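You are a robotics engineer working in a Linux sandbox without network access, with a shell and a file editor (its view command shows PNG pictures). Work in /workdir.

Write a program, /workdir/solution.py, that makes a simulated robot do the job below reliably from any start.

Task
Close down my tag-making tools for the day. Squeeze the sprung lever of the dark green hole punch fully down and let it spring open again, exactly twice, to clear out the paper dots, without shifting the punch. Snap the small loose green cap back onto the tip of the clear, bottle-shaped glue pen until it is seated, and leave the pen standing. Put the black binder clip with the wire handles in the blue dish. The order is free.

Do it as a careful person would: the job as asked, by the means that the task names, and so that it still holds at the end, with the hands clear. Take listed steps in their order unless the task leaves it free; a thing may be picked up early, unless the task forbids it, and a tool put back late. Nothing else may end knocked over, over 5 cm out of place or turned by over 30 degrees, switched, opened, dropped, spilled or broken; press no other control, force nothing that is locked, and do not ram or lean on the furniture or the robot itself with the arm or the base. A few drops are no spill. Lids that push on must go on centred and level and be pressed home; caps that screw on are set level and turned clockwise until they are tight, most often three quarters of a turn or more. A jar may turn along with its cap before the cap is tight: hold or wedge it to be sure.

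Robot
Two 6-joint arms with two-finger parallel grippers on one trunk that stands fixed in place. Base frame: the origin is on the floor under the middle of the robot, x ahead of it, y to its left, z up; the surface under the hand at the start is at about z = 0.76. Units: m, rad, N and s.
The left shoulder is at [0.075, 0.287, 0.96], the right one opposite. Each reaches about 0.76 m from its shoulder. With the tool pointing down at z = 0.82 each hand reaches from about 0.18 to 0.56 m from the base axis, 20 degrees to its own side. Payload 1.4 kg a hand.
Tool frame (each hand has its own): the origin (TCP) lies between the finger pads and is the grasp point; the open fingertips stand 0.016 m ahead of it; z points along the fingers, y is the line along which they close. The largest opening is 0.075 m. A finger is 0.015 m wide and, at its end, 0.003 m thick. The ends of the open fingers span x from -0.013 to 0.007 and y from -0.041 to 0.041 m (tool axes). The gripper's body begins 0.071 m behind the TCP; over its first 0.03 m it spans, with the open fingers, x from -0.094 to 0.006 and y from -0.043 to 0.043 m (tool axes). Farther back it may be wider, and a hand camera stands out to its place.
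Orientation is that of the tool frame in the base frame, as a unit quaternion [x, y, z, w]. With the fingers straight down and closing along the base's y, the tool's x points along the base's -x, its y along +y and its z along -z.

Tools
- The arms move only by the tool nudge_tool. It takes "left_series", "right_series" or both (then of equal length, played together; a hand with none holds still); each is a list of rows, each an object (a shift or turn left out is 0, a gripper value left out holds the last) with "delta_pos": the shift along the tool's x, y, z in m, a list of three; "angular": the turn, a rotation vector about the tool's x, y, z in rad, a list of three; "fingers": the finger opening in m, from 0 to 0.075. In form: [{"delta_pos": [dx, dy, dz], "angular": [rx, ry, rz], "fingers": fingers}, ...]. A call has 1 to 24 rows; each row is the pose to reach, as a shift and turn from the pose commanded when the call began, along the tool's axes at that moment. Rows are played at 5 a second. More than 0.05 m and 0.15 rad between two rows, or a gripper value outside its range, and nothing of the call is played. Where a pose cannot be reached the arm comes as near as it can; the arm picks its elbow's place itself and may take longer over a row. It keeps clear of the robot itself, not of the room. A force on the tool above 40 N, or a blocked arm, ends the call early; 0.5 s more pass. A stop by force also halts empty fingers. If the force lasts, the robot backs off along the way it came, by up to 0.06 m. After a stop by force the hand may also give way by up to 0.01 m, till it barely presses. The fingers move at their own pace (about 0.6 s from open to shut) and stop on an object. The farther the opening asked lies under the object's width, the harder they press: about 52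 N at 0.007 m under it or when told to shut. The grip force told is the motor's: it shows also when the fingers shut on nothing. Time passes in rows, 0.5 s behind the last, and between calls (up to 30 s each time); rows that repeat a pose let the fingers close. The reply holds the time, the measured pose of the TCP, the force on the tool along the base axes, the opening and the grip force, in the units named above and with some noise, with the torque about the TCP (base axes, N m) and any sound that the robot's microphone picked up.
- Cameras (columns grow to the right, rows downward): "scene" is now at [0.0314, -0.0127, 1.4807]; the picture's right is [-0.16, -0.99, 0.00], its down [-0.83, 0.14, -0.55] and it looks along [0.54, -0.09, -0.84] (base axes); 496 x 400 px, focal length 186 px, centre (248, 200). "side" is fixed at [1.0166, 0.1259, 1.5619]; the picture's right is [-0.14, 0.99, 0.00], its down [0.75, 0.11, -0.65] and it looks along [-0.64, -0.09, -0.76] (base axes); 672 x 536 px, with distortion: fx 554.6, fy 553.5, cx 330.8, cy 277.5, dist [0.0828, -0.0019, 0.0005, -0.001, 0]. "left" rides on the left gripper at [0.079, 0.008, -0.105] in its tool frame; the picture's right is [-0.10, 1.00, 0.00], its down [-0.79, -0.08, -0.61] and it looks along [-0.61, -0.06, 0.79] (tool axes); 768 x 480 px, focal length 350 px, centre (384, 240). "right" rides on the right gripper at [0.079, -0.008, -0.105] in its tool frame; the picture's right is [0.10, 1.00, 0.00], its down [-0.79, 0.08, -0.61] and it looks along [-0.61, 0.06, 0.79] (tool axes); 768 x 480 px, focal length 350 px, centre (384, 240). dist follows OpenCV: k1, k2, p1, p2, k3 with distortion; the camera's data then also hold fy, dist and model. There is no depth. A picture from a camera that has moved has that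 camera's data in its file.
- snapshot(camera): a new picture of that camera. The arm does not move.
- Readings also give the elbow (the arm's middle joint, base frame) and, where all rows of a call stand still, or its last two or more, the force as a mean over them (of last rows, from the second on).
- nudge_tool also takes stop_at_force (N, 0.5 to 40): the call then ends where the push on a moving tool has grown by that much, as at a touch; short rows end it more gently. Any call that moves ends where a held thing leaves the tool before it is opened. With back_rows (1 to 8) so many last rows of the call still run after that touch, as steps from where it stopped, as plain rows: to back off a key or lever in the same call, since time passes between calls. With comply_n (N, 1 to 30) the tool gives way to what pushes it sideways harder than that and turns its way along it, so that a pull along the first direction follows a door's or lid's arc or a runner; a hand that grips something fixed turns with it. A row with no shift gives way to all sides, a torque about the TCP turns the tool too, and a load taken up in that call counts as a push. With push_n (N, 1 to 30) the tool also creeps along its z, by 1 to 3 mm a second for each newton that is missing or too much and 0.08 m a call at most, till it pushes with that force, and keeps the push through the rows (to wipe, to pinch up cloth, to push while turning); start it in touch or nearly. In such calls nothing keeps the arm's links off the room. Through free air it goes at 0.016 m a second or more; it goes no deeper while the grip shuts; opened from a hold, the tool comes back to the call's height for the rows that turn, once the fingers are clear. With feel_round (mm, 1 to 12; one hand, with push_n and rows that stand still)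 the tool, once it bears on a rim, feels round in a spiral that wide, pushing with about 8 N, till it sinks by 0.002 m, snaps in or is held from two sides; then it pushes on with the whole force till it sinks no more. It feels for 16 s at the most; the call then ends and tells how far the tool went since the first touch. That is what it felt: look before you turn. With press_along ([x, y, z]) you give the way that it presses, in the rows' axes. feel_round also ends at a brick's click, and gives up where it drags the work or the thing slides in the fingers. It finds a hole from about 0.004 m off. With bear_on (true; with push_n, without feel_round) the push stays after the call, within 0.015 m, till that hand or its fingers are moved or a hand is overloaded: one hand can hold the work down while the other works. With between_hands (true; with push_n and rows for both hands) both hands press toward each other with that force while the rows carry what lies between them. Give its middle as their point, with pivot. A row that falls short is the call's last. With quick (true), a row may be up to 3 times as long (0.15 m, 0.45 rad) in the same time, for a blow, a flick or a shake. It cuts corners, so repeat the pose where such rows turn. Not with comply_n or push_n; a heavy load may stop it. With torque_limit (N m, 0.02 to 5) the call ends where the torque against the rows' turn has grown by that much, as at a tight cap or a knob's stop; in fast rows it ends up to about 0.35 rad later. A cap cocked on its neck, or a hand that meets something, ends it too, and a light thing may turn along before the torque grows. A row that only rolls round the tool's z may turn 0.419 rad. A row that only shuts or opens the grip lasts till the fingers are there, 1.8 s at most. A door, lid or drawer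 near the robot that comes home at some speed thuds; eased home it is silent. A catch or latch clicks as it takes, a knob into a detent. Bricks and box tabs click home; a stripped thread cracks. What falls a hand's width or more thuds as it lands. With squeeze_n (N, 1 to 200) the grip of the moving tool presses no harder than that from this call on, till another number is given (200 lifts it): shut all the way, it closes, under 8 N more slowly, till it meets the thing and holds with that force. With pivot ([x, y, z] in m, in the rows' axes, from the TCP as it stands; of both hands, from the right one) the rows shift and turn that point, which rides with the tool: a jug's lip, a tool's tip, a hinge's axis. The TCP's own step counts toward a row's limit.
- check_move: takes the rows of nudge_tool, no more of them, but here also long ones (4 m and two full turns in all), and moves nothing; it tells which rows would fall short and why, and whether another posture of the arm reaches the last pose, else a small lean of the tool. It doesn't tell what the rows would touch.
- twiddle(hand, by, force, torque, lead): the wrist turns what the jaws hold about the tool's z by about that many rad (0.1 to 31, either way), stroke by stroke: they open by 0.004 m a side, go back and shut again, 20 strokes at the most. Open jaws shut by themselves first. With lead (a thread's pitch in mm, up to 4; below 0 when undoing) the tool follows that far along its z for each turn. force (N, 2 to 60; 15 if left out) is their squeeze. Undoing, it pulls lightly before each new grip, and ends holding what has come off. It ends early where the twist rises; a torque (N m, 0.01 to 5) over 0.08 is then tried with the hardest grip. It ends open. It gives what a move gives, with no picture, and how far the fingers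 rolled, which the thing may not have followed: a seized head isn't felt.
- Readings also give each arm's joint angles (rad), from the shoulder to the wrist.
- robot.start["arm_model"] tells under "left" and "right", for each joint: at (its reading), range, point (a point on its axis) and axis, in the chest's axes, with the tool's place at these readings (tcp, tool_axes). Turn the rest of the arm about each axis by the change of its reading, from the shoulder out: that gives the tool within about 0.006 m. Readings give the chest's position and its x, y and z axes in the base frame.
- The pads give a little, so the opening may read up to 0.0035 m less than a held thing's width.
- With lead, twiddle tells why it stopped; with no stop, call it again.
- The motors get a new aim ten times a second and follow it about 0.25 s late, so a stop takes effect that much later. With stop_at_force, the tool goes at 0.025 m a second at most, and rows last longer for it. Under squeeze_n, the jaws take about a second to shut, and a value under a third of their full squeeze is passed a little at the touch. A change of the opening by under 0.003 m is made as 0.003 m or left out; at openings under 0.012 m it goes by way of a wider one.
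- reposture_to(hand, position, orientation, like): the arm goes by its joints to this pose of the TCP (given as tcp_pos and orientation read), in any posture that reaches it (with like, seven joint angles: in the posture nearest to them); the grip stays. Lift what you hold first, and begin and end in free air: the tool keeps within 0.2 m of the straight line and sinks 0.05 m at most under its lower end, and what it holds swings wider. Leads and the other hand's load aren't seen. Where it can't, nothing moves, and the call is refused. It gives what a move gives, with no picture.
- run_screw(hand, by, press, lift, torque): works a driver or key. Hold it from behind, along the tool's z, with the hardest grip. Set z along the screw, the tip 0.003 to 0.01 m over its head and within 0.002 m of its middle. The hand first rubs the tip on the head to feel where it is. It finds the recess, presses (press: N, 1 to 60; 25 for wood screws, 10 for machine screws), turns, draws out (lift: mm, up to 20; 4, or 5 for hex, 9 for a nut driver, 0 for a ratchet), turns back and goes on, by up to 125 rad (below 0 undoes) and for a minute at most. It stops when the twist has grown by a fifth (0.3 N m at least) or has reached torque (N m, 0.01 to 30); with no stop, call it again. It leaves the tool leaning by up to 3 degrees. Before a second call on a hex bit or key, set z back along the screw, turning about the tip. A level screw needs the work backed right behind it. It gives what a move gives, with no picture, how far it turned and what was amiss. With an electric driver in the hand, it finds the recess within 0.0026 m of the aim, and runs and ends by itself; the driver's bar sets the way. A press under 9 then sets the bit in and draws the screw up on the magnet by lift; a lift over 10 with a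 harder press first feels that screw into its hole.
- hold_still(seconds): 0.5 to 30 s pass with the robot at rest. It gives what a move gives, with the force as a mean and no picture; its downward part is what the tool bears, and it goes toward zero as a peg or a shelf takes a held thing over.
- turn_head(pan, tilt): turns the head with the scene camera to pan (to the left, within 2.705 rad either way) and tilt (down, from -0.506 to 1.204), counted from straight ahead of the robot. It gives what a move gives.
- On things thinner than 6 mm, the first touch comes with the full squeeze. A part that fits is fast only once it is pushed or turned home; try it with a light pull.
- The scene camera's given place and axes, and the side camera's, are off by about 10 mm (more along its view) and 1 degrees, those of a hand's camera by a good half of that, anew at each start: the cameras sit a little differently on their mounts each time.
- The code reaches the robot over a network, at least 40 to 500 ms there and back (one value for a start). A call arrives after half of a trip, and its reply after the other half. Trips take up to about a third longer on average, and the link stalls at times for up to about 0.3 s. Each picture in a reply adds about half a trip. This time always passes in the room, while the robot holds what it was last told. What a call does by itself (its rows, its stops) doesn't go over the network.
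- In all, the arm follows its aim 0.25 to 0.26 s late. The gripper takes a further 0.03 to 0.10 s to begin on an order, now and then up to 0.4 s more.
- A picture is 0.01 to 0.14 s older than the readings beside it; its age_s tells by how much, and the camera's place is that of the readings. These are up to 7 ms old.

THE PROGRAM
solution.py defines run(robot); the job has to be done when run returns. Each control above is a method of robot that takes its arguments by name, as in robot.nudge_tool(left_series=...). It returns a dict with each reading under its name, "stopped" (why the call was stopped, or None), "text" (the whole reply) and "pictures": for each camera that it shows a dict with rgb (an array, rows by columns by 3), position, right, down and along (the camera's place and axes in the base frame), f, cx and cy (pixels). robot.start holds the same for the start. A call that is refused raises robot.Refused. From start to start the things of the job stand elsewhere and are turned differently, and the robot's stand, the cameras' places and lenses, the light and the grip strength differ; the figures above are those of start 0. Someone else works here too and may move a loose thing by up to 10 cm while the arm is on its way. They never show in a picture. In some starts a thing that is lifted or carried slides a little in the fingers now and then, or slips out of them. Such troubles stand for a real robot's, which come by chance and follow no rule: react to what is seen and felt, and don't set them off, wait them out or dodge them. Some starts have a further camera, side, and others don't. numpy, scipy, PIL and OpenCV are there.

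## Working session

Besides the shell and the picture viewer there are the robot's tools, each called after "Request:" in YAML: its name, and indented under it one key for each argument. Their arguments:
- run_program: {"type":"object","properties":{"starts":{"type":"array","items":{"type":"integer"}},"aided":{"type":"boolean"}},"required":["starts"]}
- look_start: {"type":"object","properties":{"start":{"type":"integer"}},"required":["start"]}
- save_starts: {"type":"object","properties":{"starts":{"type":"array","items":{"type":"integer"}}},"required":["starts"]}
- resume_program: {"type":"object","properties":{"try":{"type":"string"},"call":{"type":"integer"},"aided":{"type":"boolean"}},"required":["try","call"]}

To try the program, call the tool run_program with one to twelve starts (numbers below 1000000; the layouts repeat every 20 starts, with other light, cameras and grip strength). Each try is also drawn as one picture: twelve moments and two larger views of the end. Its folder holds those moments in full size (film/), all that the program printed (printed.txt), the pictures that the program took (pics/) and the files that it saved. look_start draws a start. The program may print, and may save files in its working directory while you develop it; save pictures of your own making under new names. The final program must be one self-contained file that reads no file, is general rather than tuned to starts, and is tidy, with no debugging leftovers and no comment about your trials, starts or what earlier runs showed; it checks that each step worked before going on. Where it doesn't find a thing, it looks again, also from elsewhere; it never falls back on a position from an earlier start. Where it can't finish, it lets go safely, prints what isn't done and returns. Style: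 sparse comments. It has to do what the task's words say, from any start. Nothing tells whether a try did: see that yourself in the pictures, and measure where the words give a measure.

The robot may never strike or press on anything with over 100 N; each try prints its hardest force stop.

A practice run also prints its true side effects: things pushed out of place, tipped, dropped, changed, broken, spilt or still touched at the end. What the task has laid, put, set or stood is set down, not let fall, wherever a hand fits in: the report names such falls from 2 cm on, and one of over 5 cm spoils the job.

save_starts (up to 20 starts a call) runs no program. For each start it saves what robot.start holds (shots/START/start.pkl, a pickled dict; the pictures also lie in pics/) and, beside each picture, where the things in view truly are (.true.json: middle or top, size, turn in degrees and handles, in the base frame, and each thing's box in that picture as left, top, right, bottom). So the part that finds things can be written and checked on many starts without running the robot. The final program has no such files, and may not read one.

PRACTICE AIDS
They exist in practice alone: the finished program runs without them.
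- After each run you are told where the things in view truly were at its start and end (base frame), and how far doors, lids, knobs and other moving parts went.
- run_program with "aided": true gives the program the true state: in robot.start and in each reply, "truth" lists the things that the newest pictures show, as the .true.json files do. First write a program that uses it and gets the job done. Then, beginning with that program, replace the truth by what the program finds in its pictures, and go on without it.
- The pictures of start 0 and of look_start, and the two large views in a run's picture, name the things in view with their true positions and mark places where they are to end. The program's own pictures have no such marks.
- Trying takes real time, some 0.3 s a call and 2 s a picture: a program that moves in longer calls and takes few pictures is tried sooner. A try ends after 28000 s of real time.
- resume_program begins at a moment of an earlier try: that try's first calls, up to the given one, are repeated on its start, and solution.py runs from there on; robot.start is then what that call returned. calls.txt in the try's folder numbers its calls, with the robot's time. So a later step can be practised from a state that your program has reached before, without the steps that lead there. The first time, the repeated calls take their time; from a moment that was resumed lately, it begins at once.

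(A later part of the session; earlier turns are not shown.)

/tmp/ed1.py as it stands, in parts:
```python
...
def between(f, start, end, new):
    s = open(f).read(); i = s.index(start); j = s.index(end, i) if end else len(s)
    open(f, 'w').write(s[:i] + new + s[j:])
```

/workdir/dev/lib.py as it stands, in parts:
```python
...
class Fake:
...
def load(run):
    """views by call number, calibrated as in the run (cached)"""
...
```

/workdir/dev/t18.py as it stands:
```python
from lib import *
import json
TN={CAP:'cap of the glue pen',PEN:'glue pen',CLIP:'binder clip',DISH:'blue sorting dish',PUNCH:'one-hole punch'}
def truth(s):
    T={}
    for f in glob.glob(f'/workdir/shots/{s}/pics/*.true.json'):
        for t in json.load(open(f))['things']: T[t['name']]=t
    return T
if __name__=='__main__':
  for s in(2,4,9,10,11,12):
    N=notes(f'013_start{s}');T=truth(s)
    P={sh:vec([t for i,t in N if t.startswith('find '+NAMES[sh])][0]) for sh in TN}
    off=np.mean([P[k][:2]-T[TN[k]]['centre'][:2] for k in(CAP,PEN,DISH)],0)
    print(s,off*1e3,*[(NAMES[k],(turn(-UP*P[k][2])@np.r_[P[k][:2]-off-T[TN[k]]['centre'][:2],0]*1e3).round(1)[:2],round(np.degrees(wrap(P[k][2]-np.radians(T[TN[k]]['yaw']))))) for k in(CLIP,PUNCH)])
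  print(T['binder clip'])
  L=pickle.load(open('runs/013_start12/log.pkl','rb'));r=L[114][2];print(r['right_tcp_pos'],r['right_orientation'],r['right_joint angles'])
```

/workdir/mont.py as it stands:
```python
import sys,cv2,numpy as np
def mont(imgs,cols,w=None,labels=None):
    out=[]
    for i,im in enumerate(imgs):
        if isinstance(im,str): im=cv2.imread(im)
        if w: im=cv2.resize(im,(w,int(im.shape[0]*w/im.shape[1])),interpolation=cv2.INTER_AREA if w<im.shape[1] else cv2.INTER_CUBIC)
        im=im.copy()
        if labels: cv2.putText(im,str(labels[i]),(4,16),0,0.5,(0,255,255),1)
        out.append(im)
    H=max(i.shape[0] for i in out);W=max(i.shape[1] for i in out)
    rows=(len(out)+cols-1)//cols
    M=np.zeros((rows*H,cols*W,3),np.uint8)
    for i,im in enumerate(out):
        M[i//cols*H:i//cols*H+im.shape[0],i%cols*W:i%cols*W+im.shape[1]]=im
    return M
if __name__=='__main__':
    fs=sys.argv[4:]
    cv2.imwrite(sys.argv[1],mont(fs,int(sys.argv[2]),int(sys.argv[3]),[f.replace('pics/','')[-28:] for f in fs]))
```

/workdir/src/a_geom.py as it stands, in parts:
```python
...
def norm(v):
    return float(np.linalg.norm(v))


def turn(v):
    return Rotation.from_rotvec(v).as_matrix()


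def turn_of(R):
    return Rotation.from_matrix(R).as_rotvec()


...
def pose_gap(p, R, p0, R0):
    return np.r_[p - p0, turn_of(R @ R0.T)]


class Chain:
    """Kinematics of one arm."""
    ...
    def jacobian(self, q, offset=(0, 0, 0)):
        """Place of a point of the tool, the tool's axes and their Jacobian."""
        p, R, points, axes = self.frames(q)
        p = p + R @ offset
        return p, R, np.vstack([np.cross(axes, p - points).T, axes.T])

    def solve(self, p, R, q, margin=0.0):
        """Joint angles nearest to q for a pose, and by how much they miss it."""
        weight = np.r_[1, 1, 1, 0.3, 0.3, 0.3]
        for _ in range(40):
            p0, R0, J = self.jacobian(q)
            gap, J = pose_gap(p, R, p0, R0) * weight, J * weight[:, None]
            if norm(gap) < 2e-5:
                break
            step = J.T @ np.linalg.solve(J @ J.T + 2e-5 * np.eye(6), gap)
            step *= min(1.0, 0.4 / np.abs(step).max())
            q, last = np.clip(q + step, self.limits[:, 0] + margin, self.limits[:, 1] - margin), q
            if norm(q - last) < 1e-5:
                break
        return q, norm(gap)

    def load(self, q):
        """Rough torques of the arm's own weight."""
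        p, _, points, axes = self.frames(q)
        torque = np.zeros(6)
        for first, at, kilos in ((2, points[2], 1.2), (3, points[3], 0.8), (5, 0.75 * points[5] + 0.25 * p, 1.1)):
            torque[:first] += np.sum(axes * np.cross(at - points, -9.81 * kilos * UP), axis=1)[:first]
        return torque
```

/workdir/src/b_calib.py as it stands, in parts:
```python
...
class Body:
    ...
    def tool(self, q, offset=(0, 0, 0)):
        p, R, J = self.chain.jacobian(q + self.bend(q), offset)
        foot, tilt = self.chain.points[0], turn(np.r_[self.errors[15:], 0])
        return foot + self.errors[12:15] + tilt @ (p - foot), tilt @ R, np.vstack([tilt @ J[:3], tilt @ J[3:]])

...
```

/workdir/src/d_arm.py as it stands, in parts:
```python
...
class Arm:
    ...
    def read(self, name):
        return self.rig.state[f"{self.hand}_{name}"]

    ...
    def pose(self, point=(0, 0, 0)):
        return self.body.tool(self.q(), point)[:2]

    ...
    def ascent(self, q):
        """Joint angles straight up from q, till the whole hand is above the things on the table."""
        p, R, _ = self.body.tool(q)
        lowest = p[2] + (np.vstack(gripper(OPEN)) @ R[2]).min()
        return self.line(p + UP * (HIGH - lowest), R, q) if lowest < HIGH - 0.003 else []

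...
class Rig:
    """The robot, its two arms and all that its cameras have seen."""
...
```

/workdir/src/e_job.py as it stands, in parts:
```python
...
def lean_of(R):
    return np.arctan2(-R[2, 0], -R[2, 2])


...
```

```bash
cd /workdir && cut -c1-240 runs/020_start35/notes.txt | tail -90; cat runs/020_start35/printed.txt | tail -20; ls runs/020_start35
```

```text
[3]   TRUE {'glue p': ([0.42, -0.022, 0.817], [0.036, 0.029, 0.114], 6.0), 'binder': ([0.451, 0.147, 0.768], [0.032, 0.053, 0.017], 57.0), 'cap of': ([0.55, 0.08, 0.769], [0.014, 0.014, 0.019], -90.0)}
[5]   TRUE {'glue p': ([0.42, -0.022, 0.817], [0.036, 0.029, 0.114], 6.0), 'binder': ([0.451, 0.147, 0.768], [0.032, 0.053, 0.017], 57.0), 'cap of': ([0.55, 0.08, 0.769], [0.014, 0.014, 0.019], -90.0)}
[7]   TRUE {'glue p': ([0.42, -0.022, 0.817], [0.036, 0.029, 0.114], 6.0), 'binder': ([0.451, 0.147, 0.768], [0.032, 0.053, 0.017], 57.0), 'cap of': ([0.55, 0.08, 0.769], [0.014, 0.014, 0.019], -90.0)}
[9]   TRUE {'glue p': ([0.42, -0.022, 0.817], [0.036, 0.029, 0.114], 6.0), 'binder': ([0.451, 0.147, 0.768], [0.032, 0.053, 0.017], 57.0), 'cap of': ([0.55, 0.08, 0.769], [0.014, 0.014, 0.019], -90.0)}
[11]   TRUE {'glue p': ([0.42, -0.022, 0.817], [0.036, 0.029, 0.114], 6.0), 'binder': ([0.451, 0.147, 0.768], [0.032, 0.053, 0.017], 57.0), 'cap of': ([0.55, 0.08, 0.769], [0.014, 0.014, 0.019], -90.0)}
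[13]   TRUE {'glue p': ([0.42, -0.022, 0.817], [0.036, 0.029, 0.114], 6.0), 'binder': ([0.451, 0.147, 0.768], [0.032, 0.053, 0.017], 57.0), 'cap of': ([0.55, 0.08, 0.769], [0.014, 0.014, 0.019], -90.0)}
[15]   TRUE {'glue p': ([0.42, -0.022, 0.817], [0.036, 0.029, 0.114], 6.0), 'binder': ([0.451, 0.147, 0.768], [0.032, 0.053, 0.017], 57.0), 'cap of': ([0.55, 0.08, 0.769], [0.014, 0.014, 0.019], -90.0)}
[17]   TRUE {'glue p': ([0.42, -0.022, 0.817], [0.036, 0.029, 0.114], 6.0), 'binder': ([0.451, 0.147, 0.768], [0.032, 0.053, 0.017], 57.0), 'cap of': ([0.55, 0.08, 0.769], [0.014, 0.014, 0.019], -90.0)}
[20]   TRUE {'glue p': ([0.42, -0.022, 0.817], [0.036, 0.029, 0.114], 6.0), 'binder': ([0.451, 0.147, 0.768], [0.032, 0.053, 0.017], 57.0), 'cap of': ([0.55, 0.08, 0.769], [0.014, 0.014, 0.019], -90.0)}
[22]   TRUE {'glue p': ([0.42, -0.022, 0.817], [0.036, 0.029, 0.114], 6.0), 'binder': ([0.451, 0.147, 0.768], [0.032, 0.053, 0.017], 57.0), 'cap of': ([0.55, 0.08, 0.769], [0.014, 0.014, 0.019], -90.0)}
[24]   TRUE {'glue p': ([0.42, -0.022, 0.817], [0.036, 0.029, 0.114], 6.0), 'binder': ([0.451, 0.147, 0.768], [0.032, 0.053, 0.017], 57.0), 'cap of': ([0.55, 0.08, 0.769], [0.014, 0.014, 0.019], -90.0)}
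[26]   TRUE {'glue p': ([0.42, -0.022, 0.817], [0.036, 0.029, 0.114], 6.0), 'binder': ([0.451, 0.147, 0.768], [0.032, 0.053, 0.017], 57.0), 'cap of': ([0.55, 0.08, 0.769], [0.014, 0.014, 0.019], -90.0)}
[28]   TRUE {'glue p': ([0.42, -0.022, 0.817], [0.036, 0.029, 0.114], 6.0), 'binder': ([0.451, 0.147, 0.768], [0.032, 0.053, 0.017], 57.0), 'cap of': ([0.55, 0.08, 0.769], [0.014, 0.014, 0.019], -90.0)}
[30]   TRUE {'glue p': ([0.42, -0.022, 0.817], [0.036, 0.029, 0.114], 6.0), 'binder': ([0.451, 0.147, 0.768], [0.032, 0.053, 0.017], 57.0), 'cap of': ([0.55, 0.08, 0.769], [0.014, 0.014, 0.019], -90.0)}
[32]   TRUE {'glue p': ([0.42, -0.022, 0.817], [0.036, 0.029, 0.114], 6.0), 'binder': ([0.451, 0.147, 0.768], [0.032, 0.053, 0.017], 57.0), 'cap of': ([0.55, 0.08, 0.769], [0.014, 0.014, 0.019], -90.0)}
[34]   TRUE {'glue p': ([0.42, -0.022, 0.817], [0.036, 0.029, 0.114], 6.0), 'binder': ([0.451, 0.147, 0.768], [0.032, 0.053, 0.017], 57.0)}
[34] links [5, 8, 8, 8, 6, 12, 7, 7, 5, 7, 10, 10, 6, 14, 8, 7] [True, True]
[34] find cap 0 [np.float64(0.88), np.float64(0.74), 0.6] [0.5564 0.0744 0.    ]
[34] find glue pen 3 [np.float64(0.69)] [ 0.4254 -0.0274  0.    ]
[34] find hole punch 4 [np.float64(0.8)] [ 0.5607 -0.1556 -0.0056]
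[34] find binder clip 5 [np.float64(0.83)] [0.4693 0.1343 2.5777]
[34] find blue dish 6 [np.float64(0.84)] [0.6273 0.1907 0.    ]
[35] plan punch 1.9974654666710736 right [ 0.4206  0.1108 -0.9004]
[37]   TRUE {'glue p': ([0.42, -0.022, 0.817], [0.036, 0.029, 0.114], 6.0), 'binder': ([0.451, 0.147, 0.768], [0.032, 0.053, 0.017], 57.0), 'cap of': ([0.55, 0.08, 0.769], [0.014, 0.014, 0.019], -90.0)}
[37]   check glue pen 0.72 1.0 [-0.5 -0.2  0. ] 0.72
[40]   TRUE {'glue p': ([0.42, -0.022, 0.817], [0.036, 0.029, 0.114], 6.0), 'binder': ([0.451, 0.147, 0.768], [0.032, 0.053, 0.017], 57.0), 'cap of': ([0.55, 0.08, 0.769], [0.014, 0.014, 0.019], -90.0)}
[40]   check hole punch 0.88 0.14 [-1.  -3.  87.5] 0.83
[42]   TRUE {'glue p': ([0.42, -0.022, 0.817], [0.036, 0.029, 0.114], 6.0), 'binder': ([0.451, 0.147, 0.768], [0.032, 0.053, 0.017], 57.0), 'cap of': ([0.55, 0.08, 0.769], [0.014, 0.014, 0.019], -90.0)}
[42]   check hole punch 0.89 0.16 [-0.8 -2.9 87.9] 0.84
[45]   settle 2 [ 0.3  0.3 -0.5  1.6 -5.  -0.2]
[46]   TLEV 1.1 2.8 [{'centre': [0.571, -0.15, 0.808], 'moves': 'turns', 'axis': [0.0, 1.0, 0.0], 'pivot': [0.519, -0.15, 0.794], 'now': 2.1, 'shut_open': [0.0, 22.0]}]
[46]   lever 1.1 2.8 [4.8, 1.0, 4.7] [-0.2 -0.4 -0. ]
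[47]   TLEV 2.1 5.6 [{'centre': [0.571, -0.15, 0.808], 'moves': 'turns', 'axis': [0.0, 1.0, 0.0], 'pivot': [0.519, -0.15, 0.794], 'now': 2.0, 'shut_open': [0.0, 22.0]}]
[47]   lever 2.1 5.6 [-1.1, -0.6, 4.5] [-1.6 -0.6 -0.5]
[48]   lever 6.0 7.4 [0.0, -0.2, 6.4] [-1.4 -0.8 -0.3]
[49]   lever 8.2 9.8 [-1.5, -0.9, 10.3] [-2.3 -0.8 -0.4]
[50]   lever 11.3 12.1 [-9.3, -1.7, 12.1] [-2.  -2.1 -0.3]
[51]   lever 14.9 14.3 [-8.2, -2.1, 14.7] [-2.5 -2.1 -0.2]
[52]   TLEV 18.2 16.5 [{'centre': [0.573, -0.15, 0.795], 'moves': 'turns', 'axis': [0.0, 1.0, 0.0], 'pivot': [0.519, -0.15, 0.794], 'now': 15.8, 'shut_open': [0.0, 22.0]}]
[52]   lever 18.2 16.5 [-6.7, -1.9, 18.1] [-2.4 -1.2 -0. ]
[53]   TLEV 21.2 18.9 [{'centre': [0.573, -0.15, 0.793], 'moves': 'turns', 'axis': [0.0, 1.0, 0.0], 'pivot': [0.519, -0.15, 0.794], 'now': 18.3, 'shut_open': [0.0, 22.0]}]
[53]   lever 21.2 18.9 [-1.2, -0.4, 20.4] [-2.7 -1.3  0.1]
[54]   TLEV 24.9 21.2 [{'centre': [0.573, -0.15, 0.79], 'moves': 'turns', 'axis': [0.0, 1.0, 0.0], 'pivot': [0.519, -0.15, 0.794], 'now': 20.9, 'shut_open': [0.0, 22.0]}]
[54]   lever 24.9 21.2 [0.8, -0.1, 22.8] [-4.  -1.7  0.4]
[55] REPLY ['heard: thud']
[55]   TLEV 27.2 23.5 [{'centre': [0.573, -0.15, 0.789], 'moves': 'turns', 'axis': [0.0, 1.0, 0.0], 'pivot': [0.519, -0.15, 0.794], 'now': 22.0, 'shut_open': [0.0, 22.0]}]
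[55]   lever 27.2 23.5 [-2.3, -0.4, 25.3] [-4.  -3.   0.6]
[56] REPLY ['stopped in row 2 (right hand): the arm was blocked (hand on something outside); the commanded pose is now the measured one']
[63] plan punch 1.9974654666710736 right [ 0.4206  0.1108 -0.9004]
[66]   TRUE {'glue p': ([0.42, -0.022, 0.817], [0.036, 0.029, 0.114], 6.0), 'binder': ([0.451, 0.147, 0.768], [0.032, 0.053, 0.017], 57.0), 'cap of': ([0.55, 0.08, 0.769], [0.014, 0.014, 0.019], -90.0)}
[66]   check glue pen 0.71 1.0 [-0.5 -0.2  0. ] 0.71
[69]   TRUE {'glue p': ([0.42, -0.022, 0.817], [0.036, 0.029, 0.114], 6.0), 'binder': ([0.451, 0.147, 0.768], [0.032, 0.053, 0.017], 57.0), 'cap of': ([0.55, 0.08, 0.769], [0.014, 0.014, 0.019], -90.0)}
[69]   check hole punch 0.9 0.18 [ 1.  -1.9 60.9] 0.85
[71]   TRUE {'glue p': ([0.42, -0.022, 0.817], [0.036, 0.029, 0.114], 6.0), 'binder': ([0.451, 0.147, 0.768], [0.032, 0.053, 0.017], 57.0), 'cap of': ([0.55, 0.08, 0.769], [0.014, 0.014, 0.019], -90.0)}
[71]   check hole punch 0.9 0.39 [ 1.4 -1.3 54.2] 0.86
[78]   settle 6 [  0.7   0.5   1.7   4.9 -19.7   1.4]
[79]   TLEV 2.9 2.2 [{'centre': [0.573, -0.15, 0.807], 'moves': 'turns', 'axis': [0.0, 1.0, 0.0], 'pivot': [0.521, -0.15, 0.794], 'now': 2.9, 'shut_open': [0.0, 22.0]}]
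[79]   lever 2.9 2.2 [1.5, 0.5, 4.9] [-2.3 -0.5 -0.6]
[80]   TLEV 3.3 5.1 [{'centre': [0.573, -0.15, 0.807], 'moves': 'turns', 'axis': [0.0, 1.0, 0.0], 'pivot': [0.521, -0.15, 0.794], 'now': 3.2, 'shut_open': [0.0, 22.0]}]
[80]   lever 3.3 5.1 [-2.4, -0.3, 7.3] [-2.2 -0.5 -0.6]
[81]   lever 7.9 6.8 [-7.9, -2.6, 8.1] [-3.  -1.1 -0.6]
[82]   lever 10.6 9.0 [-3.2, -0.1, 11.2] [-3.4 -0.4 -0.5]
[83]   lever 12.7 11.6 [-1.6, -0.2, 14.8] [-3.  -0.6 -0.3]
[84]   lever 15.9 13.8 [0.3, -0.5, 16.6] [-3.6 -0.6 -0.2]
[85]   TLEV 18.2 16.5 [{'centre': [0.575, -0.15, 0.795], 'moves': 'turns', 'axis': [0.0, 1.0, 0.0], 'pivot': [0.521, -0.15, 0.794], 'now': 16.3, 'shut_open': [0.0, 22.0]}]
[85]   lever 18.2 16.5 [-2.2, -0.8, 19.3] [-3.7 -1.3 -0. ]
[86]   TLEV 20.6 19.1 [{'centre': [0.575, -0.15, 0.793], 'moves': 'turns', 'axis': [0.0, 1.0, 0.0], 'pivot': [0.521, -0.15, 0.794], 'now': 18.4, 'shut_open': [0.0, 22.0]}]
[86]   lever 20.6 19.1 [-3.1, -1.1, 22.1] [-3.4 -0.8  0.1]
[87] REPLY ['heard: thud']
[87]   TLEV 25.4 21.2 [{'centre': [0.575, -0.15, 0.79], 'moves': 'turns', 'axis': [0.0, 1.0, 0.0], 'pivot': [0.521, -0.15, 0.794], 'now': 20.9, 'shut_open': [0.0, 22.0]}]
[87]   lever 25.4 21.2 [-3.9, -2.0, 24.8] [-4.9 -1.7  0.6]
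[88] REPLY ['stopped in row 2 (right hand): the arm was blocked (hand on something outside); the commanded pose is now the measured one']
calls.txt
film
film.png
log.pkl
notes.txt
pics
printed.txt
solution.py
```

```bash
cd /workdir && cat dev/lib.py | head -40; grep -l "blocked" runs/*/notes.txt; cut -c1-200 runs/020_start13/notes.txt | grep -v TRUE | grep -v TLEV | tail -40
```

```text
import sys,glob,pickle,time,os
sys.path.insert(0,'/workdir');os.chdir('/workdir')
exec(compile(''.join(open(f).read() for f in sorted(glob.glob('src/*.py'))),'all.py','exec'))
_LOG=[]
note=print
from mont import mont
np.set_printoptions(precision=3,suppress=True,linewidth=200)
def pics(run):
    L=pickle.load(open(f'runs/{run}/log.pkl','rb'));last=None;out=[]
    for i,l in enumerate(L):
        n,kw,r=l[:3]
        if 'left_tcp_pos' in r: last=r
        if n=='snapshot' and kw['camera'] in HANDS:
            h=kw['camera'];out.append((r['pictures'][h],h,np.array(last[h+'_joint angles'])[[0,1,3,4,5,6]],last,i))
    return L,out
def ortho(v,o,ax,ay,x0,x1,y0,y1,res=0.0001,grid=0.005):
    """picture resampled on the plane o+x*ax+y*ay, y upward"""
    xs=np.arange(x0,x1,res);ys=np.arange(y1,y0,-res)
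    P=np.array(o)+xs[None,:,None]*ax+ys[:,None,None]*ay
    uv=v.project(P).astype(np.float32)
    im=cv2.remap(v.rgb[...,::-1].copy(),uv[...,0],uv[...,1],cv2.INTER_CUBIC)
    im=(255*(im/255.)**0.7).astype(np.uint8);ov=im.copy()
    for x in np.arange(np.ceil(x0/grid),x1/grid): cv2.line(ov,(int((x*grid-x0)/res),0),(int((x*grid-x0)/res),len(ys)),(0,0,255) if x==0 else (255,255,0),1)
    for y in np.arange(np.ceil(y0/grid),y1/grid): cv2.line(ov,(0,int((y1-y*grid)/res)),(len(xs),int((y1-y*grid)/res)),(0,0,255) if y==0 else (255,255,0),1)
    return cv2.addWeighted(im,0.6,ov,0.4,0)
def tri(vs,uvs):
    A=np.zeros((3,3));b=np.zeros(3)
    for v,uv in zip(vs,uvs):
        d=v.rays(uv);d/=norm(d);M=np.eye(3)-np.outer(d,d);A+=M;b+=M@v.c
    return np.linalg.solve(A,b)
class Fake:
    Refused=KeyError
    def __init__(s,st): s.start=st
    def check_move(s,**k): return {'text':'every row is in reach'}
def load(run):
    """views by call number, calibrated as in the run (cached)"""
    L,P=pics(run);f=f'runs/{run}/views.pkl'
    if not os.path.exists(f):
        rig=Rig(Fake(L[0][2]));out={}
        for n,(pic,h,q,last,i) in enumerate(P):
runs/017_start15/notes.txt
runs/019_start15/notes.txt
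runs/020_start35/notes.txt
[36] REPLY ["right hand would fall short: row 8 (row 8: the arm would meet the robot's body; short by 0.018 m and 0.052 rad; no clear posture reaches the last pose from here; it does with the tool tur
[38] REPLY ["right hand would fall short: row 8 (row 8: the arm would meet the robot's body; short by 0.018 m and 0.052 rad; no clear posture reaches the last pose from here; it does with the tool tur
[39] REPLY ["right hand would fall short: row 8 (row 8: the arm would meet the robot's body; short by 0.054 m and 0.175 rad; no clear posture reaches the last pose from here; it does with the tool tur
[40] plan punch 1.3024786758238953 right [ 0.2271 -0.1891 -0.9553]
[42]   check glue pen 0.82 1.0 [-0.7 -0.8  0. ] 0.82
[45]   BLIND hole punch
[47]   check hole punch 0.91 0.28 [ -0.9   0.  101.2] 0.89
[50]   settle 2 [  0.8   0.3   0.2   6.4 -26.3   1.1]
[51]   lever 1.2 3.6 [2.8, 1.0, 4.0] [ 0.3 -0.1  0.1]
[52]   lever 2.9 6.5 [1.4, 0.9, 6.3] [-0.  -0.2  0. ]
[53]   lever 5.0 8.9 [-3.2, -0.2, 8.6] [-0.  -0.4  0.1]
[54]   lever 7.4 10.9 [0.6, 1.5, 11.1] [-0.2  0.1 -0. ]
[55]   lever 9.5 13.2 [0.0, 0.4, 13.4] [-0.5  0.1 -0.1]
[56]   lever 12.3 14.8 [-1.8, -0.1, 14.6] [-0.6  0.2 -0.1]
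[57]   lever 14.7 16.9 [-2.8, 0.2, 16.6] [-1.  -0.2 -0. ]
[58]   lever 16.8 19.1 [0.0, 0.4, 19.8] [-0.2  0.2 -0. ]
[59]   lever 19.0 21.5 [0.0, 0.3, 21.2] [-0.4  0.2  0. ]
[60]   lever 21.2 23.8 [-0.5, 0.7, 23.7] [-0.7  0.2  0. ]
[61] REPLY ['heard: thud']
[61]   lever 24.2 25.7 [-0.3, -0.8, 24.7] [-3.5 -0.1  0.2]
[62]   lever 25.0 27.3 [0.0, -0.6, 26.2] [-4.5 -0.3  0.3]
[63]   lever 25.6 29.1 [-0.2, -0.2, 30.1] [-5.  -1.2  0.3]
[64]   lever 25.6 31.7 [-1.7, 0.0, 32.2] [-4.6 -0.6  0.3]
[68]   check hole punch 0.91 0.22 [ -0.9   0.  118.5] 0.86
[76]   settle 7 [ -1.4  -0.2  -0.2   7.6 -33.    3.1]
[77]   lever 1.2 3.8 [2.3, 0.8, 4.6] [ 1.5 -0.4  0.4]
[78]   lever 2.0 7.6 [-0.4, 0.0, 6.9] [ 1.  -0.1  0.2]
[79]   lever 4.4 9.8 [1.3, 1.0, 9.2] [0.8 0.4 0.1]
[80]   lever 7.0 11.6 [-1.4, -1.1, 10.6] [ 1.  -0.   0.1]
[81]   lever 9.9 13.1 [-0.9, -0.4, 12.8] [0.5 0.2 0. ]
[82]   lever 12.0 15.4 [-0.4, 0.6, 15.5] [ 0.5 -0.3  0.1]
[83]   lever 14.7 17.1 [-2.2, 1.2, 17.1] [0.5 0.  0. ]
[84]   lever 17.1 19.1 [-1.4, -0.1, 19.8] [ 0.5 -0.2  0. ]
[85]   lever 19.0 21.6 [-1.0, 0.4, 21.4] [0.2 0.3 0. ]
[86] REPLY ['heard: thud']
[86]   lever 21.8 23.3 [-1.4, 0.0, 23.3] [-0.5  0.   0. ]
[87]   lever 24.3 24.8 [-0.9, 0.1, 24.8] [-2.7 -0.8  0.1]
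[88]   lever 25.1 26.0 [-1.7, -0.3, 25.9] [-3.5 -0.8  0.2]
[89]   lever 25.5 27.8 [-1.0, -0.6, 27.3] [-3.8 -0.2  0.3]
[90]   lever 25.6 30.0 [-3.4, 0.1, 30.5] [-3.9 -0.4  0.3]
```

```bash
cd /workdir && export OMP_NUM_THREADS=1 OPENBLAS_NUM_THREADS=1 && cat > dev/t40.py <<'E'
from lib import *
for run,hand,lo,hi in (('020_start35','right',44,62),('020_start13','right',58,67)):
    L=pickle.load(open(f'runs/{run}/log.pkl','rb'))
    st=L[0][2]
    p=np.array(st[hand+'_tcp_pos']);R=Rotation.from_quat(st[hand+'_orientation']).as_matrix()
    ch=Chain(st['arm_model'][hand],np.array(st['chest position']))
    p,R=ch.pose(np.array(st[hand+'_joint angles'])[ch.used])
    for i,(n,kw,r) in enumerate(L):
        if n=='nudge_tool' and hand+'_series' in kw:
            row=kw[hand+'_series'][-1];p=p+R@row['delta_pos'];R=R@turn(row['angular'])
        if lo<=i<=hi and hand+'_tcp_pos' in r and n!='snapshot':
            q=np.array(r[hand+'_joint angles'])[ch.used];pm,Rm=ch.pose(q)
            qa=ch.solve(p,R,q,-1)[0]
            print(i,n,((p-pm)*1000).round(1),round(norm(p-pm)*1000,1),round(norm(turn_of(R@Rm.T)),3),(qa-q).round(3),r[hand+'_force'],(pm*1000).round(1),r['t'],(r['stopped'] or '')[:20])
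E
python3 dev/t40.py 2>&1 | tail -40 || true; cd dev && python3 t40.py | tail -1
```

```text
44 nudge_tool [-0.6  0.2 -9.5] 9.5 0.013 [ 0.001  0.02  -0.004 -0.004  0.     0.001] [-3.8, -0.6, 1.4] [ 599.  -154.   849.3] 87.1 
45 nudge_tool [-0.1  0.5 -6.6] 6.6 0.013 [ 0.001  0.024 -0.022  0.011  0.     0.001] [-11.2, -2.5, -0.5] [ 597.6 -154.3  838.8] 88.1 
46 nudge_tool [ -6.2  -1.4 -14.1] 15.4 0.034 [-0.     0.019  0.013  0.001 -0.001  0.   ] [4.8, 1.0, 4.7] [ 598.2 -154.4  833.7] 89.1 
47 nudge_tool [-12.8  -3.2 -28. ] 30.9 0.068 [-0.     0.038  0.025  0.004 -0.001  0.   ] [-1.1, -0.6, 4.5] [ 597.3 -154.6  832. ] 90.3 
48 nudge_tool [-22.5  -5.1 -37.9] 44.4 0.115 [ 0.     0.06   0.017  0.039 -0.001  0.001] [0.0, -0.2, 6.4] [ 598.8 -154.8  826.6] 91.6 
49 nudge_tool [-27.1  -6.6 -49. ] 56.4 0.135 [-0.     0.074  0.032  0.03  -0.001  0.   ] [-1.5, -0.9, 10.3] [ 598.6 -154.9  823.5] 92.6 
50 nudge_tool [-35.8  -7.4 -59.3] 69.7 0.167 [ 0.001  0.085  0.05   0.033 -0.004  0.   ] [-9.3, -1.7, 12.1] [ 599.6 -156.1  819.2] 93.7 
51 nudge_tool [-43.6  -9.5 -69.3] 82.5 0.2 [ 0.001  0.104  0.051  0.045 -0.004 -0.   ] [-8.2, -2.1, 14.7] [ 599.7 -156.1  814.3] 94.7 
52 nudge_tool [-52.  -12.5 -79.3] 95.6 0.231 [-0.001  0.119  0.063  0.05  -0.006 -0.   ] [-6.7, -1.9, 18.1] [ 600.  -155.2  809.6] 95.7 
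53 nudge_tool [-60.7 -14.7 -89.6] 109.2 0.266 [-0.001  0.141  0.061  0.063 -0.006 -0.   ] [-1.2, -0.4, 20.4] [ 599.5 -155.3  805.5] 96.9 
54 nudge_tool [-69.  -16.7 -98.4] 121.3 0.293 [-0.001  0.156  0.073  0.064 -0.006 -0.   ] [0.8, -0.1, 22.8] [ 598.  -155.7  800.4] 98.1 
55 nudge_tool [ -78.5  -17.9 -107.2] 134.0 0.325 [ 0.001  0.173  0.078  0.073 -0.006 -0.   ] [-2.3, -0.4, 25.3] [ 597.5 -157.   797.4] 99.3 
56 nudge_tool [-102.5  -23.2 -146.3] 180.1 0.431 [ 0.001  0.233  0.109  0.089 -0.009  0.   ] [-5.1, -1.4, 8.3] [ 611.2 -154.1  824.8] 100.7 stopped in row 2 (ri
57 hold_still [-103.5  -23.5 -147.1] 181.4 0.436 [ 0.001  0.234  0.109  0.093 -0.009  0.   ] [-4.8, -1.0, 7.6] [ 612.3 -153.9  825.7] 102.3 
58 nudge_tool [-103.7  -22.3 -137. ] 173.2 0.456 [ 0.002  0.228  0.095  0.133 -0.015  0.001] [-5.0, -2.0, 4.1] [ 603.6 -153.7  834.3] 103.5 
59 nudge_tool [ -74.4  -15.5 -115.8] 138.5 0.355 [ 0.001  0.214  0.046  0.095 -0.014  0.002] [-6.8, -2.1, -0.3] [ 586.6 -157.1  834.4] 104.9 
60 nudge_tool [-76.9 -17.2 -74.7] 108.6 0.379 [ 0.002  0.186  0.131  0.063 -0.009 -0.003] [-1.3, 0.0, 1.2] [ 471.1 -186.1  818.7] 107.6 
61 hold_still [-76.9 -17.2 -74.7] 108.6 0.379 [ 0.002  0.186  0.131  0.063 -0.009 -0.003] [-1.4, 0.0, 1.1] [ 471.1 -186.1  818.7] 109.2 
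62 nudge_tool [-63.4 -13.7 -67.1] 93.4 0.336 [ 0.002  0.185  0.063  0.088 -0.009 -0.002] [7.2, 2.4, -0.4] [ 475.2 -185.1  825.1] 110.9 
58 nudge_tool [-33.9  -6.2 -22.8] 41.3 0.13 [-0.004  0.061  0.047  0.02  -0.012 -0.006] [0.0, 0.4, 19.8] [ 317.  -249.3  814.6] 99.7 
59 nudge_tool [-37.9  -6.9 -25. ] 45.9 0.14 [-0.004  0.065  0.056  0.017 -0.013 -0.006] [0.0, 0.3, 21.2] [ 316.8 -249.3  811.5] 100.8 
60 nudge_tool [-42.   -7.7 -27. ] 50.5 0.156 [-0.002  0.075  0.058  0.022 -0.01  -0.004] [-0.5, 0.7, 23.7] [ 316.4 -249.3  808.3] 102.1 
61 nudge_tool [-43.6  -8.3 -27.7] 52.3 0.157 [-0.003  0.077  0.064  0.015 -0.011 -0.003] [-0.3, -0.8, 24.7] [ 313.6 -249.4  804. ] 103.5 
62 nudge_tool [-44.4  -8.5 -28.9] 53.6 0.16 [-0.005  0.083  0.066  0.01  -0.013 -0.003] [0.0, -0.6, 26.2] [ 312.5 -249.4  803. ] 104.9 
63 nudge_tool [-46.8  -8.1 -30.3] 56.3 0.165 [-0.     0.087  0.071  0.006 -0.011 -0.002] [-0.2, -0.2, 30.1] [ 312.  -250.2  802. ] 106.2 
64 nudge_tool [-50.7  -9.2 -32.7] 61.1 0.178 [-0.002  0.095  0.077  0.006 -0.012 -0.002] [-1.7, 0.0, 32.2] [ 312.4 -249.6  802.1] 107.6 
65 nudge_tool [0.3 0.5 1.6] 1.7 0.006 [ 0.004 -0.004 -0.003  0.007  0.006  0.007] [0.9, -0.6, -2.0] [ 313.1 -245.5  840.7] 111.2 
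66 nudge_tool [ 2.1 -0.2  3.8] 4.3 0.01 [-0.    -0.008 -0.008  0.007  0.004 -0.001] [0.0, -0.7, -3.0] [ 314.6 -246.1  859.2] 112.4 
67 nudge_tool [ 1.7 -0.3  3.1] 3.6 0.01 [-0.    -0.008 -0.005  0.004  0.004 -0.001] [-0.2, -0.8, -1.8] [ 315.  -246.1  859.9] 114.3 
67 nudge_tool [ 1.7 -0.3  3.1] 3.6 0.01 [-0.    -0.008 -0.005  0.004  0.004 -0.001] [-0.2, -0.8, -1.8] [ 315.  -246.1  859.9] 114.3 
```

```bash
cd /workdir && export OMP_NUM_THREADS=1 OPENBLAS_NUM_THREADS=1 && cat > dev/t41.py <<'E'
from lib import *
L=pickle.load(open(f'runs/020_start35/log.pkl','rb'));hand='right'
for i in list(range(55,66))+list(range(87,len(L))):
    n,kw,r=L[i]
    rows=kw.get(hand+'_series')
    print(i,n,list(kw),len(rows) if rows else '',np.round(rows[-1]['delta_pos'],3) if rows else '',np.round(rows[-1]['angular'],2) if rows else '',r.get('right_tcp_pos'),r.get('right_joint angles'),r.get('right_force'))
E
cd dev; python3 t41.py; cat ../runs/020_start35/calls.txt | sed -n 55,66p | cut -c1-150
```

```text
55 nudge_tool ['right_series'] 2 [ 0.011 -0.001  0.011] [0.   0.03 0.  ] [0.5981, -0.1566, 0.7978] [0.241, 1.101, 0.0, 0.885, 0.757, 1.515, 0.03] [-2.3, -0.4, 25.3]
56 nudge_tool ['right_series'] 2 [ 0.011 -0.001  0.011] [0.   0.03 0.  ] [0.6118, -0.1546, 0.8249] [0.241, 1.059, 0.0, 0.874, 0.737, 1.518, 0.03] [-5.1, -1.4, 8.3]
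57 hold_still ['seconds']    [0.6125, -0.1543, 0.8255] [0.241, 1.058, 0.0, 0.874, 0.733, 1.518, 0.03] [-4.8, -1.0, 7.6]
58 nudge_tool ['right_series'] 3 [ 0.008  0.004 -0.019] [-0.01  0.06  0.  ] [0.6034, -0.1539, 0.8337] [0.244, 1.059, 0.0, 0.827, 0.82, 1.515, 0.031] [-5.0, -2.0, 4.1]
59 nudge_tool ['right_series'] 4 [-0.012  0.002 -0.021] [-0.   -0.01 -0.  ] [0.5864, -0.1571, 0.8339] [0.244, 1.084, 0.0, 0.761, 0.949, 1.51, 0.03] [-6.8, -2.1, -0.3]
60 nudge_tool ['right_series'] 10 [ 0.122 -0.003 -0.024] [0.02 0.58 0.03] [0.4711, -0.1864, 0.8187] [0.244, 1.222, 0.0, 0.614, 1.518, 1.511, 0.028] [-1.3, 0.0, 1.2]
61 hold_still ['seconds']    [0.471, -0.1865, 0.8186] [0.244, 1.222, 0.0, 0.614, 1.518, 1.511, 0.028] [-1.4, 0.0, 1.1]
62 nudge_tool ['right_series'] 5 [-0.007  0.002 -0.022] [-0.   -0.06 -0.  ] [0.4753, -0.1851, 0.8244] [0.244, 1.216, 0.0, 0.593, 1.524, 1.511, 0.028] [7.2, 2.4, -0.4]
63 check_move ['right_series'] 8 [ 0.013 -0.014  0.211] [-0.    0.05  0.01] None None None
64 nudge_tool ['right_series'] 5 [-0. -0. -0.] [-0. -0. -0.] [0.4759, -0.1857, 0.8249] [0.243, 1.223, 0.0, 0.579, 1.531, 1.511, 0.028] [11.7, 2.8, -1.7]
65 nudge_tool ['right_series'] 11 [ 0.108  0.151 -0.072] [-0.03 -0.32 -0.4 ] [0.3586, -0.0599, 0.929] [0.637, 0.449, 0.0, 1.463, 1.059, 1.491, 0.045] [4.8, 2.2, 1.5]
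87 nudge_tool ['right_series'] 2 [ 0.013 -0.001  0.012] [0.   0.04 0.  ] [0.5967, -0.1556, 0.8002] [0.243, 1.101, 0.0, 0.874, 0.771, 1.513, 0.031] [-3.9, -2.0, 24.8]
88 nudge_tool ['right_series'] 2 [ 0.011 -0.001  0.011] [0.   0.03 0.  ] [0.6057, -0.1539, 0.8261] [0.243, 1.059, 0.0, 0.864, 0.771, 1.515, 0.033] [-5.6, -1.4, 7.6]
89 hold_still ['seconds']    [0.6059, -0.1538, 0.8265] [0.243, 1.058, 0.0, 0.862, 0.771, 1.513, 0.033] [-6.3, -1.6, 6.7]
90 nudge_tool ['right_series'] 3 [ 0.004  0.002 -0.015] [-0.    0.04 -0.  ] [0.6045, -0.1533, 0.8325] [0.243, 1.058, 0.0, 0.838, 0.806, 1.511, 0.031] [-0.3, 1.3, 4.8]
91 nudge_tool ['right_series'] 4 [-0.012  0.002 -0.021] [-0.   -0.01 -0.  ] [0.5924, -0.1559, 0.8362] [0.243, 1.082, 0.0, 0.763, 0.925, 1.511, 0.033] [8.4, 2.5, 1.1]
92 nudge_tool ['right_series'] 10 [ 0.114 -0.003 -0.024] [0.02 0.54 0.04] [0.4811, -0.1849, 0.8201] [0.243, 1.225, 0.0, 0.588, 1.499, 1.513, 0.031] [-7.1, -1.7, -0.2]
93 hold_still ['seconds']    [0.4811, -0.1849, 0.8202] [0.243, 1.223, 0.0, 0.588, 1.499, 1.513, 0.03] [-4.2, -1.7, 1.1]
94 nudge_tool ['right_series'] 5 [ 0.003  0.001 -0.01 ] [ 0. -0. -0.] [0.4775, -0.1854, 0.8218] [0.243, 1.23, 0.0, 0.576, 1.525, 1.513, 0.03] [-0.4, 0.1, -1.7]
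95 nudge_tool ['right_series'] 5 [-0.     0.    -0.001] [-0. -0. -0.] [0.4764, -0.1855, 0.8195] [0.243, 1.232, 0.0, 0.583, 1.52, 1.513, 0.03] [-1.1, 0.1, -1.5]
96 nudge_tool ['right_series'] 14 [ 0.305 -0.223 -0.123] [-0.04 -0.27  1.01] [0.2538, -0.4679, 0.9902] [-0.747, 0.044, 0.0, 1.731, 1.297, 1.534, 0.066] [2.8, -2.3, 2.6]
55 95.8 s snapshot
56 96.9 s nudge_tool
57 97.0 s snapshot
58 98.1 s nudge_tool
59 98.2 s snapshot
60 99.3 s nudge_tool
61 99.4 s snapshot
62 100.7 s nudge_tool
63 102.3 s hold_still
64 103.5 s nudge_tool
65 104.9 s nudge_tool
66 107.6 s nudge_tool
```

```bash
cd /workdir && export OMP_NUM_THREADS=1 OPENBLAS_NUM_THREADS=1 && cat dev/t21.py; cat > dev/t42.py <<'E'
from lib import *
L=pickle.load(open(f'runs/020_start35/log.pkl','rb'));hand='right'
rig=Rig(Fake(L[0][2]));arm=rig.arms[hand]
for i in (59,91,44):
    q=np.array(L[i][2][hand+'_joint angles'])[arm.chain.used]
    print(i,q)
    for a in arm.ascent(q):
        p,R,_=arm.body.tool(q=a);print('  ',(p*1000).round(),round(lean_of(R),2),a)
E
cd dev; python3 t42.py
```

```text
from t18 import *
import sys
note=lambda *a:None
import lib;lib.note=note
def job_for(s):
    st=pickle.load(open(f'shots/{s}/start.pkl','rb'));j=Job(Fake(st));T={**truth(s%20+20),**truth(s)}
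    for sh,n in TN.items():
        t=T[n];yaw=np.radians(t['yaw']+90) if sh.turns else 0
        j.places[sh]=np.r_[np.array(t['centre'][:2])-0.0152*flat(yaw)[:2]*(sh is CLIP),yaw]
    j.take_up=lambda a:a
    return j
def desc(arm,p,R): return f"{arm.hand[0].upper()} lean {lean_of(R):.2f} tw {wrap(np.arctan2(-R[0,1],R[1,1])-arm.heading(p)):.2f}"
def clipplan(j):
    dish=j.places[DISH];arm=min(j.arms,key=lambda a:a.distance(dish))
    pick=j.plan_clip(arm)
    if not pick: return None,None,arm
    _,p,R=pick;clip=j.places.pop(CLIP)
    body=R.T@(spot(clip)-p)*[1,0,1];h=np.arctan2(-R[0,1],R[1,1]);axes=R.T@turn(UP*(h+np.pi*(np.cos(h-clip[2])<0)))
    arm.cargo=body+np.vstack([CLIP.points,block(6,12,42,7,9)])@axes.T
    drop=j.plan_drop(arm,body+axes@(0.008,0,0),lean_of(R));j.places[CLIP]=clip;arm.cargo=np.zeros((0,3))
    return pick,drop,arm
if __name__=='__main__':
  for s in range(20):
    j=job_for(s);o=[];t=time.time()
    try: arm,R=j.plan_cap(spot(j.places[CAP],PINCH),CAP);o.append('cap '+desc(arm,spot(j.places[CAP]),R))
    except Trouble as e: o.append(str(e))
    del j.places[CAP]
    pick,drop,arm=clipplan(j)
    if pick:
        R=pick[2];sk=wrap(2*(np.arctan2(-R[0,1],R[1,1])-j.places[CLIP][2]))/2
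        o.append(f'clip {pick[0]:.2f} {desc(arm,*pick[1:])} sk {sk:.2f} room {j.room(arm,[pick[1:]],0.055,CLIP):.3f} bank {R[2,1]:.2f}')
        o.append(f'drop {drop[0]:.2f} {desc(arm,*drop[1:])}' if drop else 'NODROP')
    else: o.append('NOPICK')
    del j.places[CLIP]
    try: arm,R=j.plan_punch();o.append('punch '+desc(arm,j.paddle(0),R))
    except Trouble as e: o.append(str(e))
    print(s,' | '.join(o),f'{time.time()-t:.1f}s')
59 [0.244 1.084 0.761 0.949 1.51  0.03 ]
   [ 583. -158.  854.] 0.33 [0.244 1.085 0.653 1.057 1.51  0.03 ]
   [ 567. -162.  860.] 0.25 [0.244 1.114 0.563 1.196 1.51  0.03 ]
   [ 524. -173.  847.] 0.05 [0.244 1.145 0.563 1.367 1.51  0.03 ]
   [ 485. -182.  840.] -0.14 [0.244 1.18  0.563 1.517 1.51  0.03 ]
91 [0.243 1.082 0.763 0.925 1.511 0.033]
   [ 589. -157.  855.] 0.35 [0.243 1.082 0.656 1.031 1.511 0.033]
   [ 574. -161.  862.] 0.28 [0.243 1.112 0.563 1.168 1.511 0.033]
   [ 532. -171.  848.] 0.09 [0.243 1.14  0.563 1.333 1.511 0.033]
   [ 485. -183.  839.] -0.14 [0.243 1.181 0.563 1.517 1.511 0.033]
44 [0.244 1.047 0.787 0.887 1.51  0.031]
   [ 596. -155.  865.] 0.4 [0.244 1.048 0.692 0.981 1.51  0.031]
   [ 593. -156.  885.] 0.39 [0.244 1.074 0.562 1.098 1.51  0.031]
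   [ 558. -164.  865.] 0.22 [0.244 1.105 0.563 1.237 1.51  0.031]
   [ 510. -176.  852.] -0.0 [0.244 1.139 0.563 1.426 1.51  0.031]
```

```bash
cd /workdir && export OMP_NUM_THREADS=1 OPENBLAS_NUM_THREADS=1 && cp -r src src_v4 && cat /tmp/ed1.py && (cd dev; python3 t21.py > /tmp/plan_before.txt 2>&1; cat /tmp/plan_before.txt) && python3 - <<'E'
exec(open('/tmp/ed1.py').read())
between('src/a_geom.py','    def solve(self','    def load(self','''    def solve(self, p, R, q, margin=0.0):
        """Joint angles nearest to q for a pose, and by how much they miss it. At a joint's end, the lean gives way."""
        low, high = self.limits[:, 0] + margin, self.limits[:, 1] - margin

        def damped(J, gap, turning):
            weight = np.repeat([1, turning], 3)
            J = J * weight[:, None]
            return np.linalg.solve(J.T @ J + 2e-5 * np.eye(6), J.T @ (gap * weight))

        for _ in range(40):
            p0, R0, J = self.jacobian(q)
            gap = pose_gap(p, R, p0, R0)
            miss = norm(gap * np.repeat([1, 0.3], 3))
            if miss < 2e-5:
                break
            step = damped(J, gap, 0.3)
            stuck = ((q <= low) & (step < 0)) | ((q >= high) & (step > 0))
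            if stuck.any():
                step = damped(J * ~stuck, gap, 0.1)
            step *= 0.4 / max(np.abs(step).max(), 0.4)
            q, last = np.clip(q + step, low, high), q
            if norm(q - last) < 1e-4:
                break
        return q, miss

''')
E
grep -n "def solve" -A30 src/a_geom.py | tail -8; cd dev; python3 t42.py
```

```text
import re
def sub(f, a, b, n=1):
    s = open(f).read()
    assert s.count(a) >= 1, (f, a)
    assert n != 1 or s.count(a) == 1, (f, a, s.count(a))
    open(f, 'w').write(s.replace(a, b))
def between(f, start, end, new):
    s = open(f).read(); i = s.index(start); j = s.index(end, i) if end else len(s)
    open(f, 'w').write(s[:i] + new + s[j:])
0 cap L lean 0.42 tw 0.00 | clip 0.55 L lean 0.75 tw -0.27 sk -0.00 room 0.023 bank 0.00 | drop 1.02 L lean 0.82 tw 0.00 | punch R lean 0.30 tw -0.01 6.2s
1 cap R lean 0.42 tw 0.00 | clip 1.37 L lean 0.45 tw 0.86 sk 0.00 room 0.005 bank 0.00 | drop 0.00 L lean 0.45 tw 0.00 | punch R lean 0.30 tw -0.01 0.9s
2 cap L lean 0.32 tw -0.30 | clip 0.28 L lean 0.55 tw -0.89 sk -0.00 room 0.026 bank 0.00 | drop 0.23 L lean 0.70 tw 0.00 | punch R lean 0.30 tw -0.01 1.1s
3 cap L lean 0.72 tw -0.30 | clip 0.20 L lean 0.45 tw 1.03 sk 0.00 room 0.061 bank 0.00 | drop 0.00 L lean 0.45 tw 0.00 | punch R lean 0.30 tw -0.02 0.8s
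4 cap L lean 0.42 tw 0.00 | clip 0.36 L lean 0.65 tw -0.79 sk -0.00 room 0.039 bank 0.00 | drop 0.00 L lean 0.65 tw 0.00 | punch R lean 0.45 tw -0.01 0.7s
5 cap R lean 0.42 tw 0.30 | clip 0.20 L lean 0.45 tw -0.69 sk -0.00 room 0.060 bank 0.00 | drop 0.22 L lean 0.60 tw 0.00 | punch R lean 0.30 tw -0.01 0.6s
6 cap L lean 0.32 tw 0.00 | clip 0.50 L lean 0.45 tw 1.03 sk 0.00 room 0.023 bank 0.00 | drop 0.22 L lean 0.60 tw 0.00 | punch R lean 0.30 tw -0.02 0.9s
7 cap L lean 0.72 tw -0.60 | clip 0.36 L lean 0.55 tw 1.01 sk -0.00 room 0.034 bank 0.00 | drop 0.23 L lean 0.70 tw 0.00 | punch R lean 0.30 tw -0.01 0.9s
8 cap L lean 0.62 tw 0.00 | clip 0.09 L lean 0.45 tw 0.42 sk 0.00 room 0.058 bank 0.00 | drop 0.22 L lean 0.60 tw 0.00 | punch R lean 0.30 tw -0.01 1.2s
9 cap R lean 0.42 tw 0.00 | clip 0.29 L lean 0.65 tw -0.44 sk 0.00 room 0.039 bank 0.00 | drop 0.00 L lean 0.65 tw 0.00 | punch R lean 0.30 tw -0.01 0.8s
10 cap R lean 0.72 tw 0.00 | NOPICK | punch R lean 0.30 tw -0.01 4.3s
11 cap L lean 0.62 tw -0.60 | clip 0.52 L lean 0.45 tw -0.24 sk 0.00 room 0.017 bank 0.00 | drop 0.00 L lean 0.45 tw 0.00 | punch R lean 0.30 tw -0.01 0.9s
12 cap R lean 0.42 tw 0.00 | clip 0.06 L lean 0.45 tw -0.30 sk 0.00 room 0.037 bank 0.00 | drop 0.00 L lean 0.45 tw 0.00 | punch R lean 0.60 tw 0.88 0.9s
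13 cap R lean 0.42 tw 0.00 | clip 0.23 L lean 0.55 tw 0.33 sk 0.00 room 0.054 bank 0.00 | drop 0.00 L lean 0.55 tw 0.00 | punch R lean 0.45 tw 0.29 0.8s
14 cap L lean 0.52 tw 0.00 | clip 0.13 L lean 0.45 tw 0.67 sk 0.00 room 0.061 bank 0.00 | drop 0.00 L lean 0.45 tw 0.00 | punch R lean 0.30 tw -0.01 1.4s
15 cap L lean 0.42 tw 0.00 | clip 0.04 L lean 0.45 tw -0.20 sk 0.00 room 0.060 bank 0.00 | drop 0.22 L lean 0.60 tw 0.00 | punch R lean 0.45 tw -0.00 0.8s
16 cap L lean 0.42 tw 0.00 | clip 0.47 L lean 0.55 tw -0.26 sk -0.00 room 0.020 bank 0.00 | drop 0.00 L lean 0.55 tw 0.00 | punch R lean 0.30 tw -0.01 0.8s
17 cap L lean 0.32 tw 0.30 | clip 0.59 L lean 0.65 tw 0.24 sk 0.15 room 0.032 bank 0.00 | drop 0.00 L lean 0.65 tw 0.00 | punch R lean 0.30 tw -0.01 1.7s
18 cap L lean 0.62 tw -0.60 | clip 0.47 L lean 0.55 tw 1.45 sk 0.00 room 0.051 bank 0.00 | drop 0.00 L lean 0.55 tw 0.00 | punch R lean 0.30 tw -0.01 0.9s
19 cap R lean 0.42 tw 0.00 | clip 0.53 L lean 0.65 tw 0.16 sk -0.00 room 0.020 bank 0.00 | drop 0.00 L lean 0.65 tw 0.00 | punch R lean 0.30 tw -0.01 0.8s
146-        return q, miss
147-
148-    def load(self, q):
149-        """Rough torques of the arm's own weight."""
150-        p, _, points, axes = self.frames(q)
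151-        torque = np.zeros(6)
152-        for first, at, kilos in ((2, points[2], 1.2), (3, points[3], 0.8), (5, 0.75 * points[5] + 0.25 * p, 1.1)):
153-            torque[:first] += np.sum(axes * np.cross(at - points, -9.81 * kilos * UP), axis=1)[:first]
59 [0.244 1.084 0.761 0.949 1.51  0.03 ]
   [ 583. -158.  854.] 0.33 [0.244 1.085 0.653 1.057 1.51  0.03 ]
   [ 583. -158.  881.] 0.34 [0.244 1.077 0.562 1.142 1.51  0.031]
   [ 581. -158.  907.] 0.37 [0.244 1.025 0.562 1.161 1.51  0.033]
   [ 580. -159.  934.] 0.41 [0.244 0.973 0.562 1.175 1.51  0.035]
91 [0.243 1.082 0.763 0.925 1.511 0.033]
   [ 589. -157.  855.] 0.35 [0.243 1.082 0.656 1.031 1.511 0.033]
   [ 588. -157.  882.] 0.36 [0.243 1.078 0.562 1.119 1.511 0.034]
   [ 587. -158.  908.] 0.39 [0.243 1.026 0.562 1.138 1.511 0.036]
   [ 586. -158.  934.] 0.43 [0.243 0.976 0.562 1.152 1.511 0.038]
44 [0.244 1.047 0.787 0.887 1.51  0.031]
   [ 596. -155.  865.] 0.4 [0.244 1.048 0.692 0.981 1.51  0.031]
   [ 595. -155.  889.] 0.4 [0.244 1.068 0.562 1.089 1.51  0.031]
   [ 594. -155.  911.] 0.43 [0.244 1.023 0.562 1.105 1.51  0.033]
   [ 593. -155.  934.] 0.46 [0.244 0.979 0.562 1.117 1.51  0.035]
```

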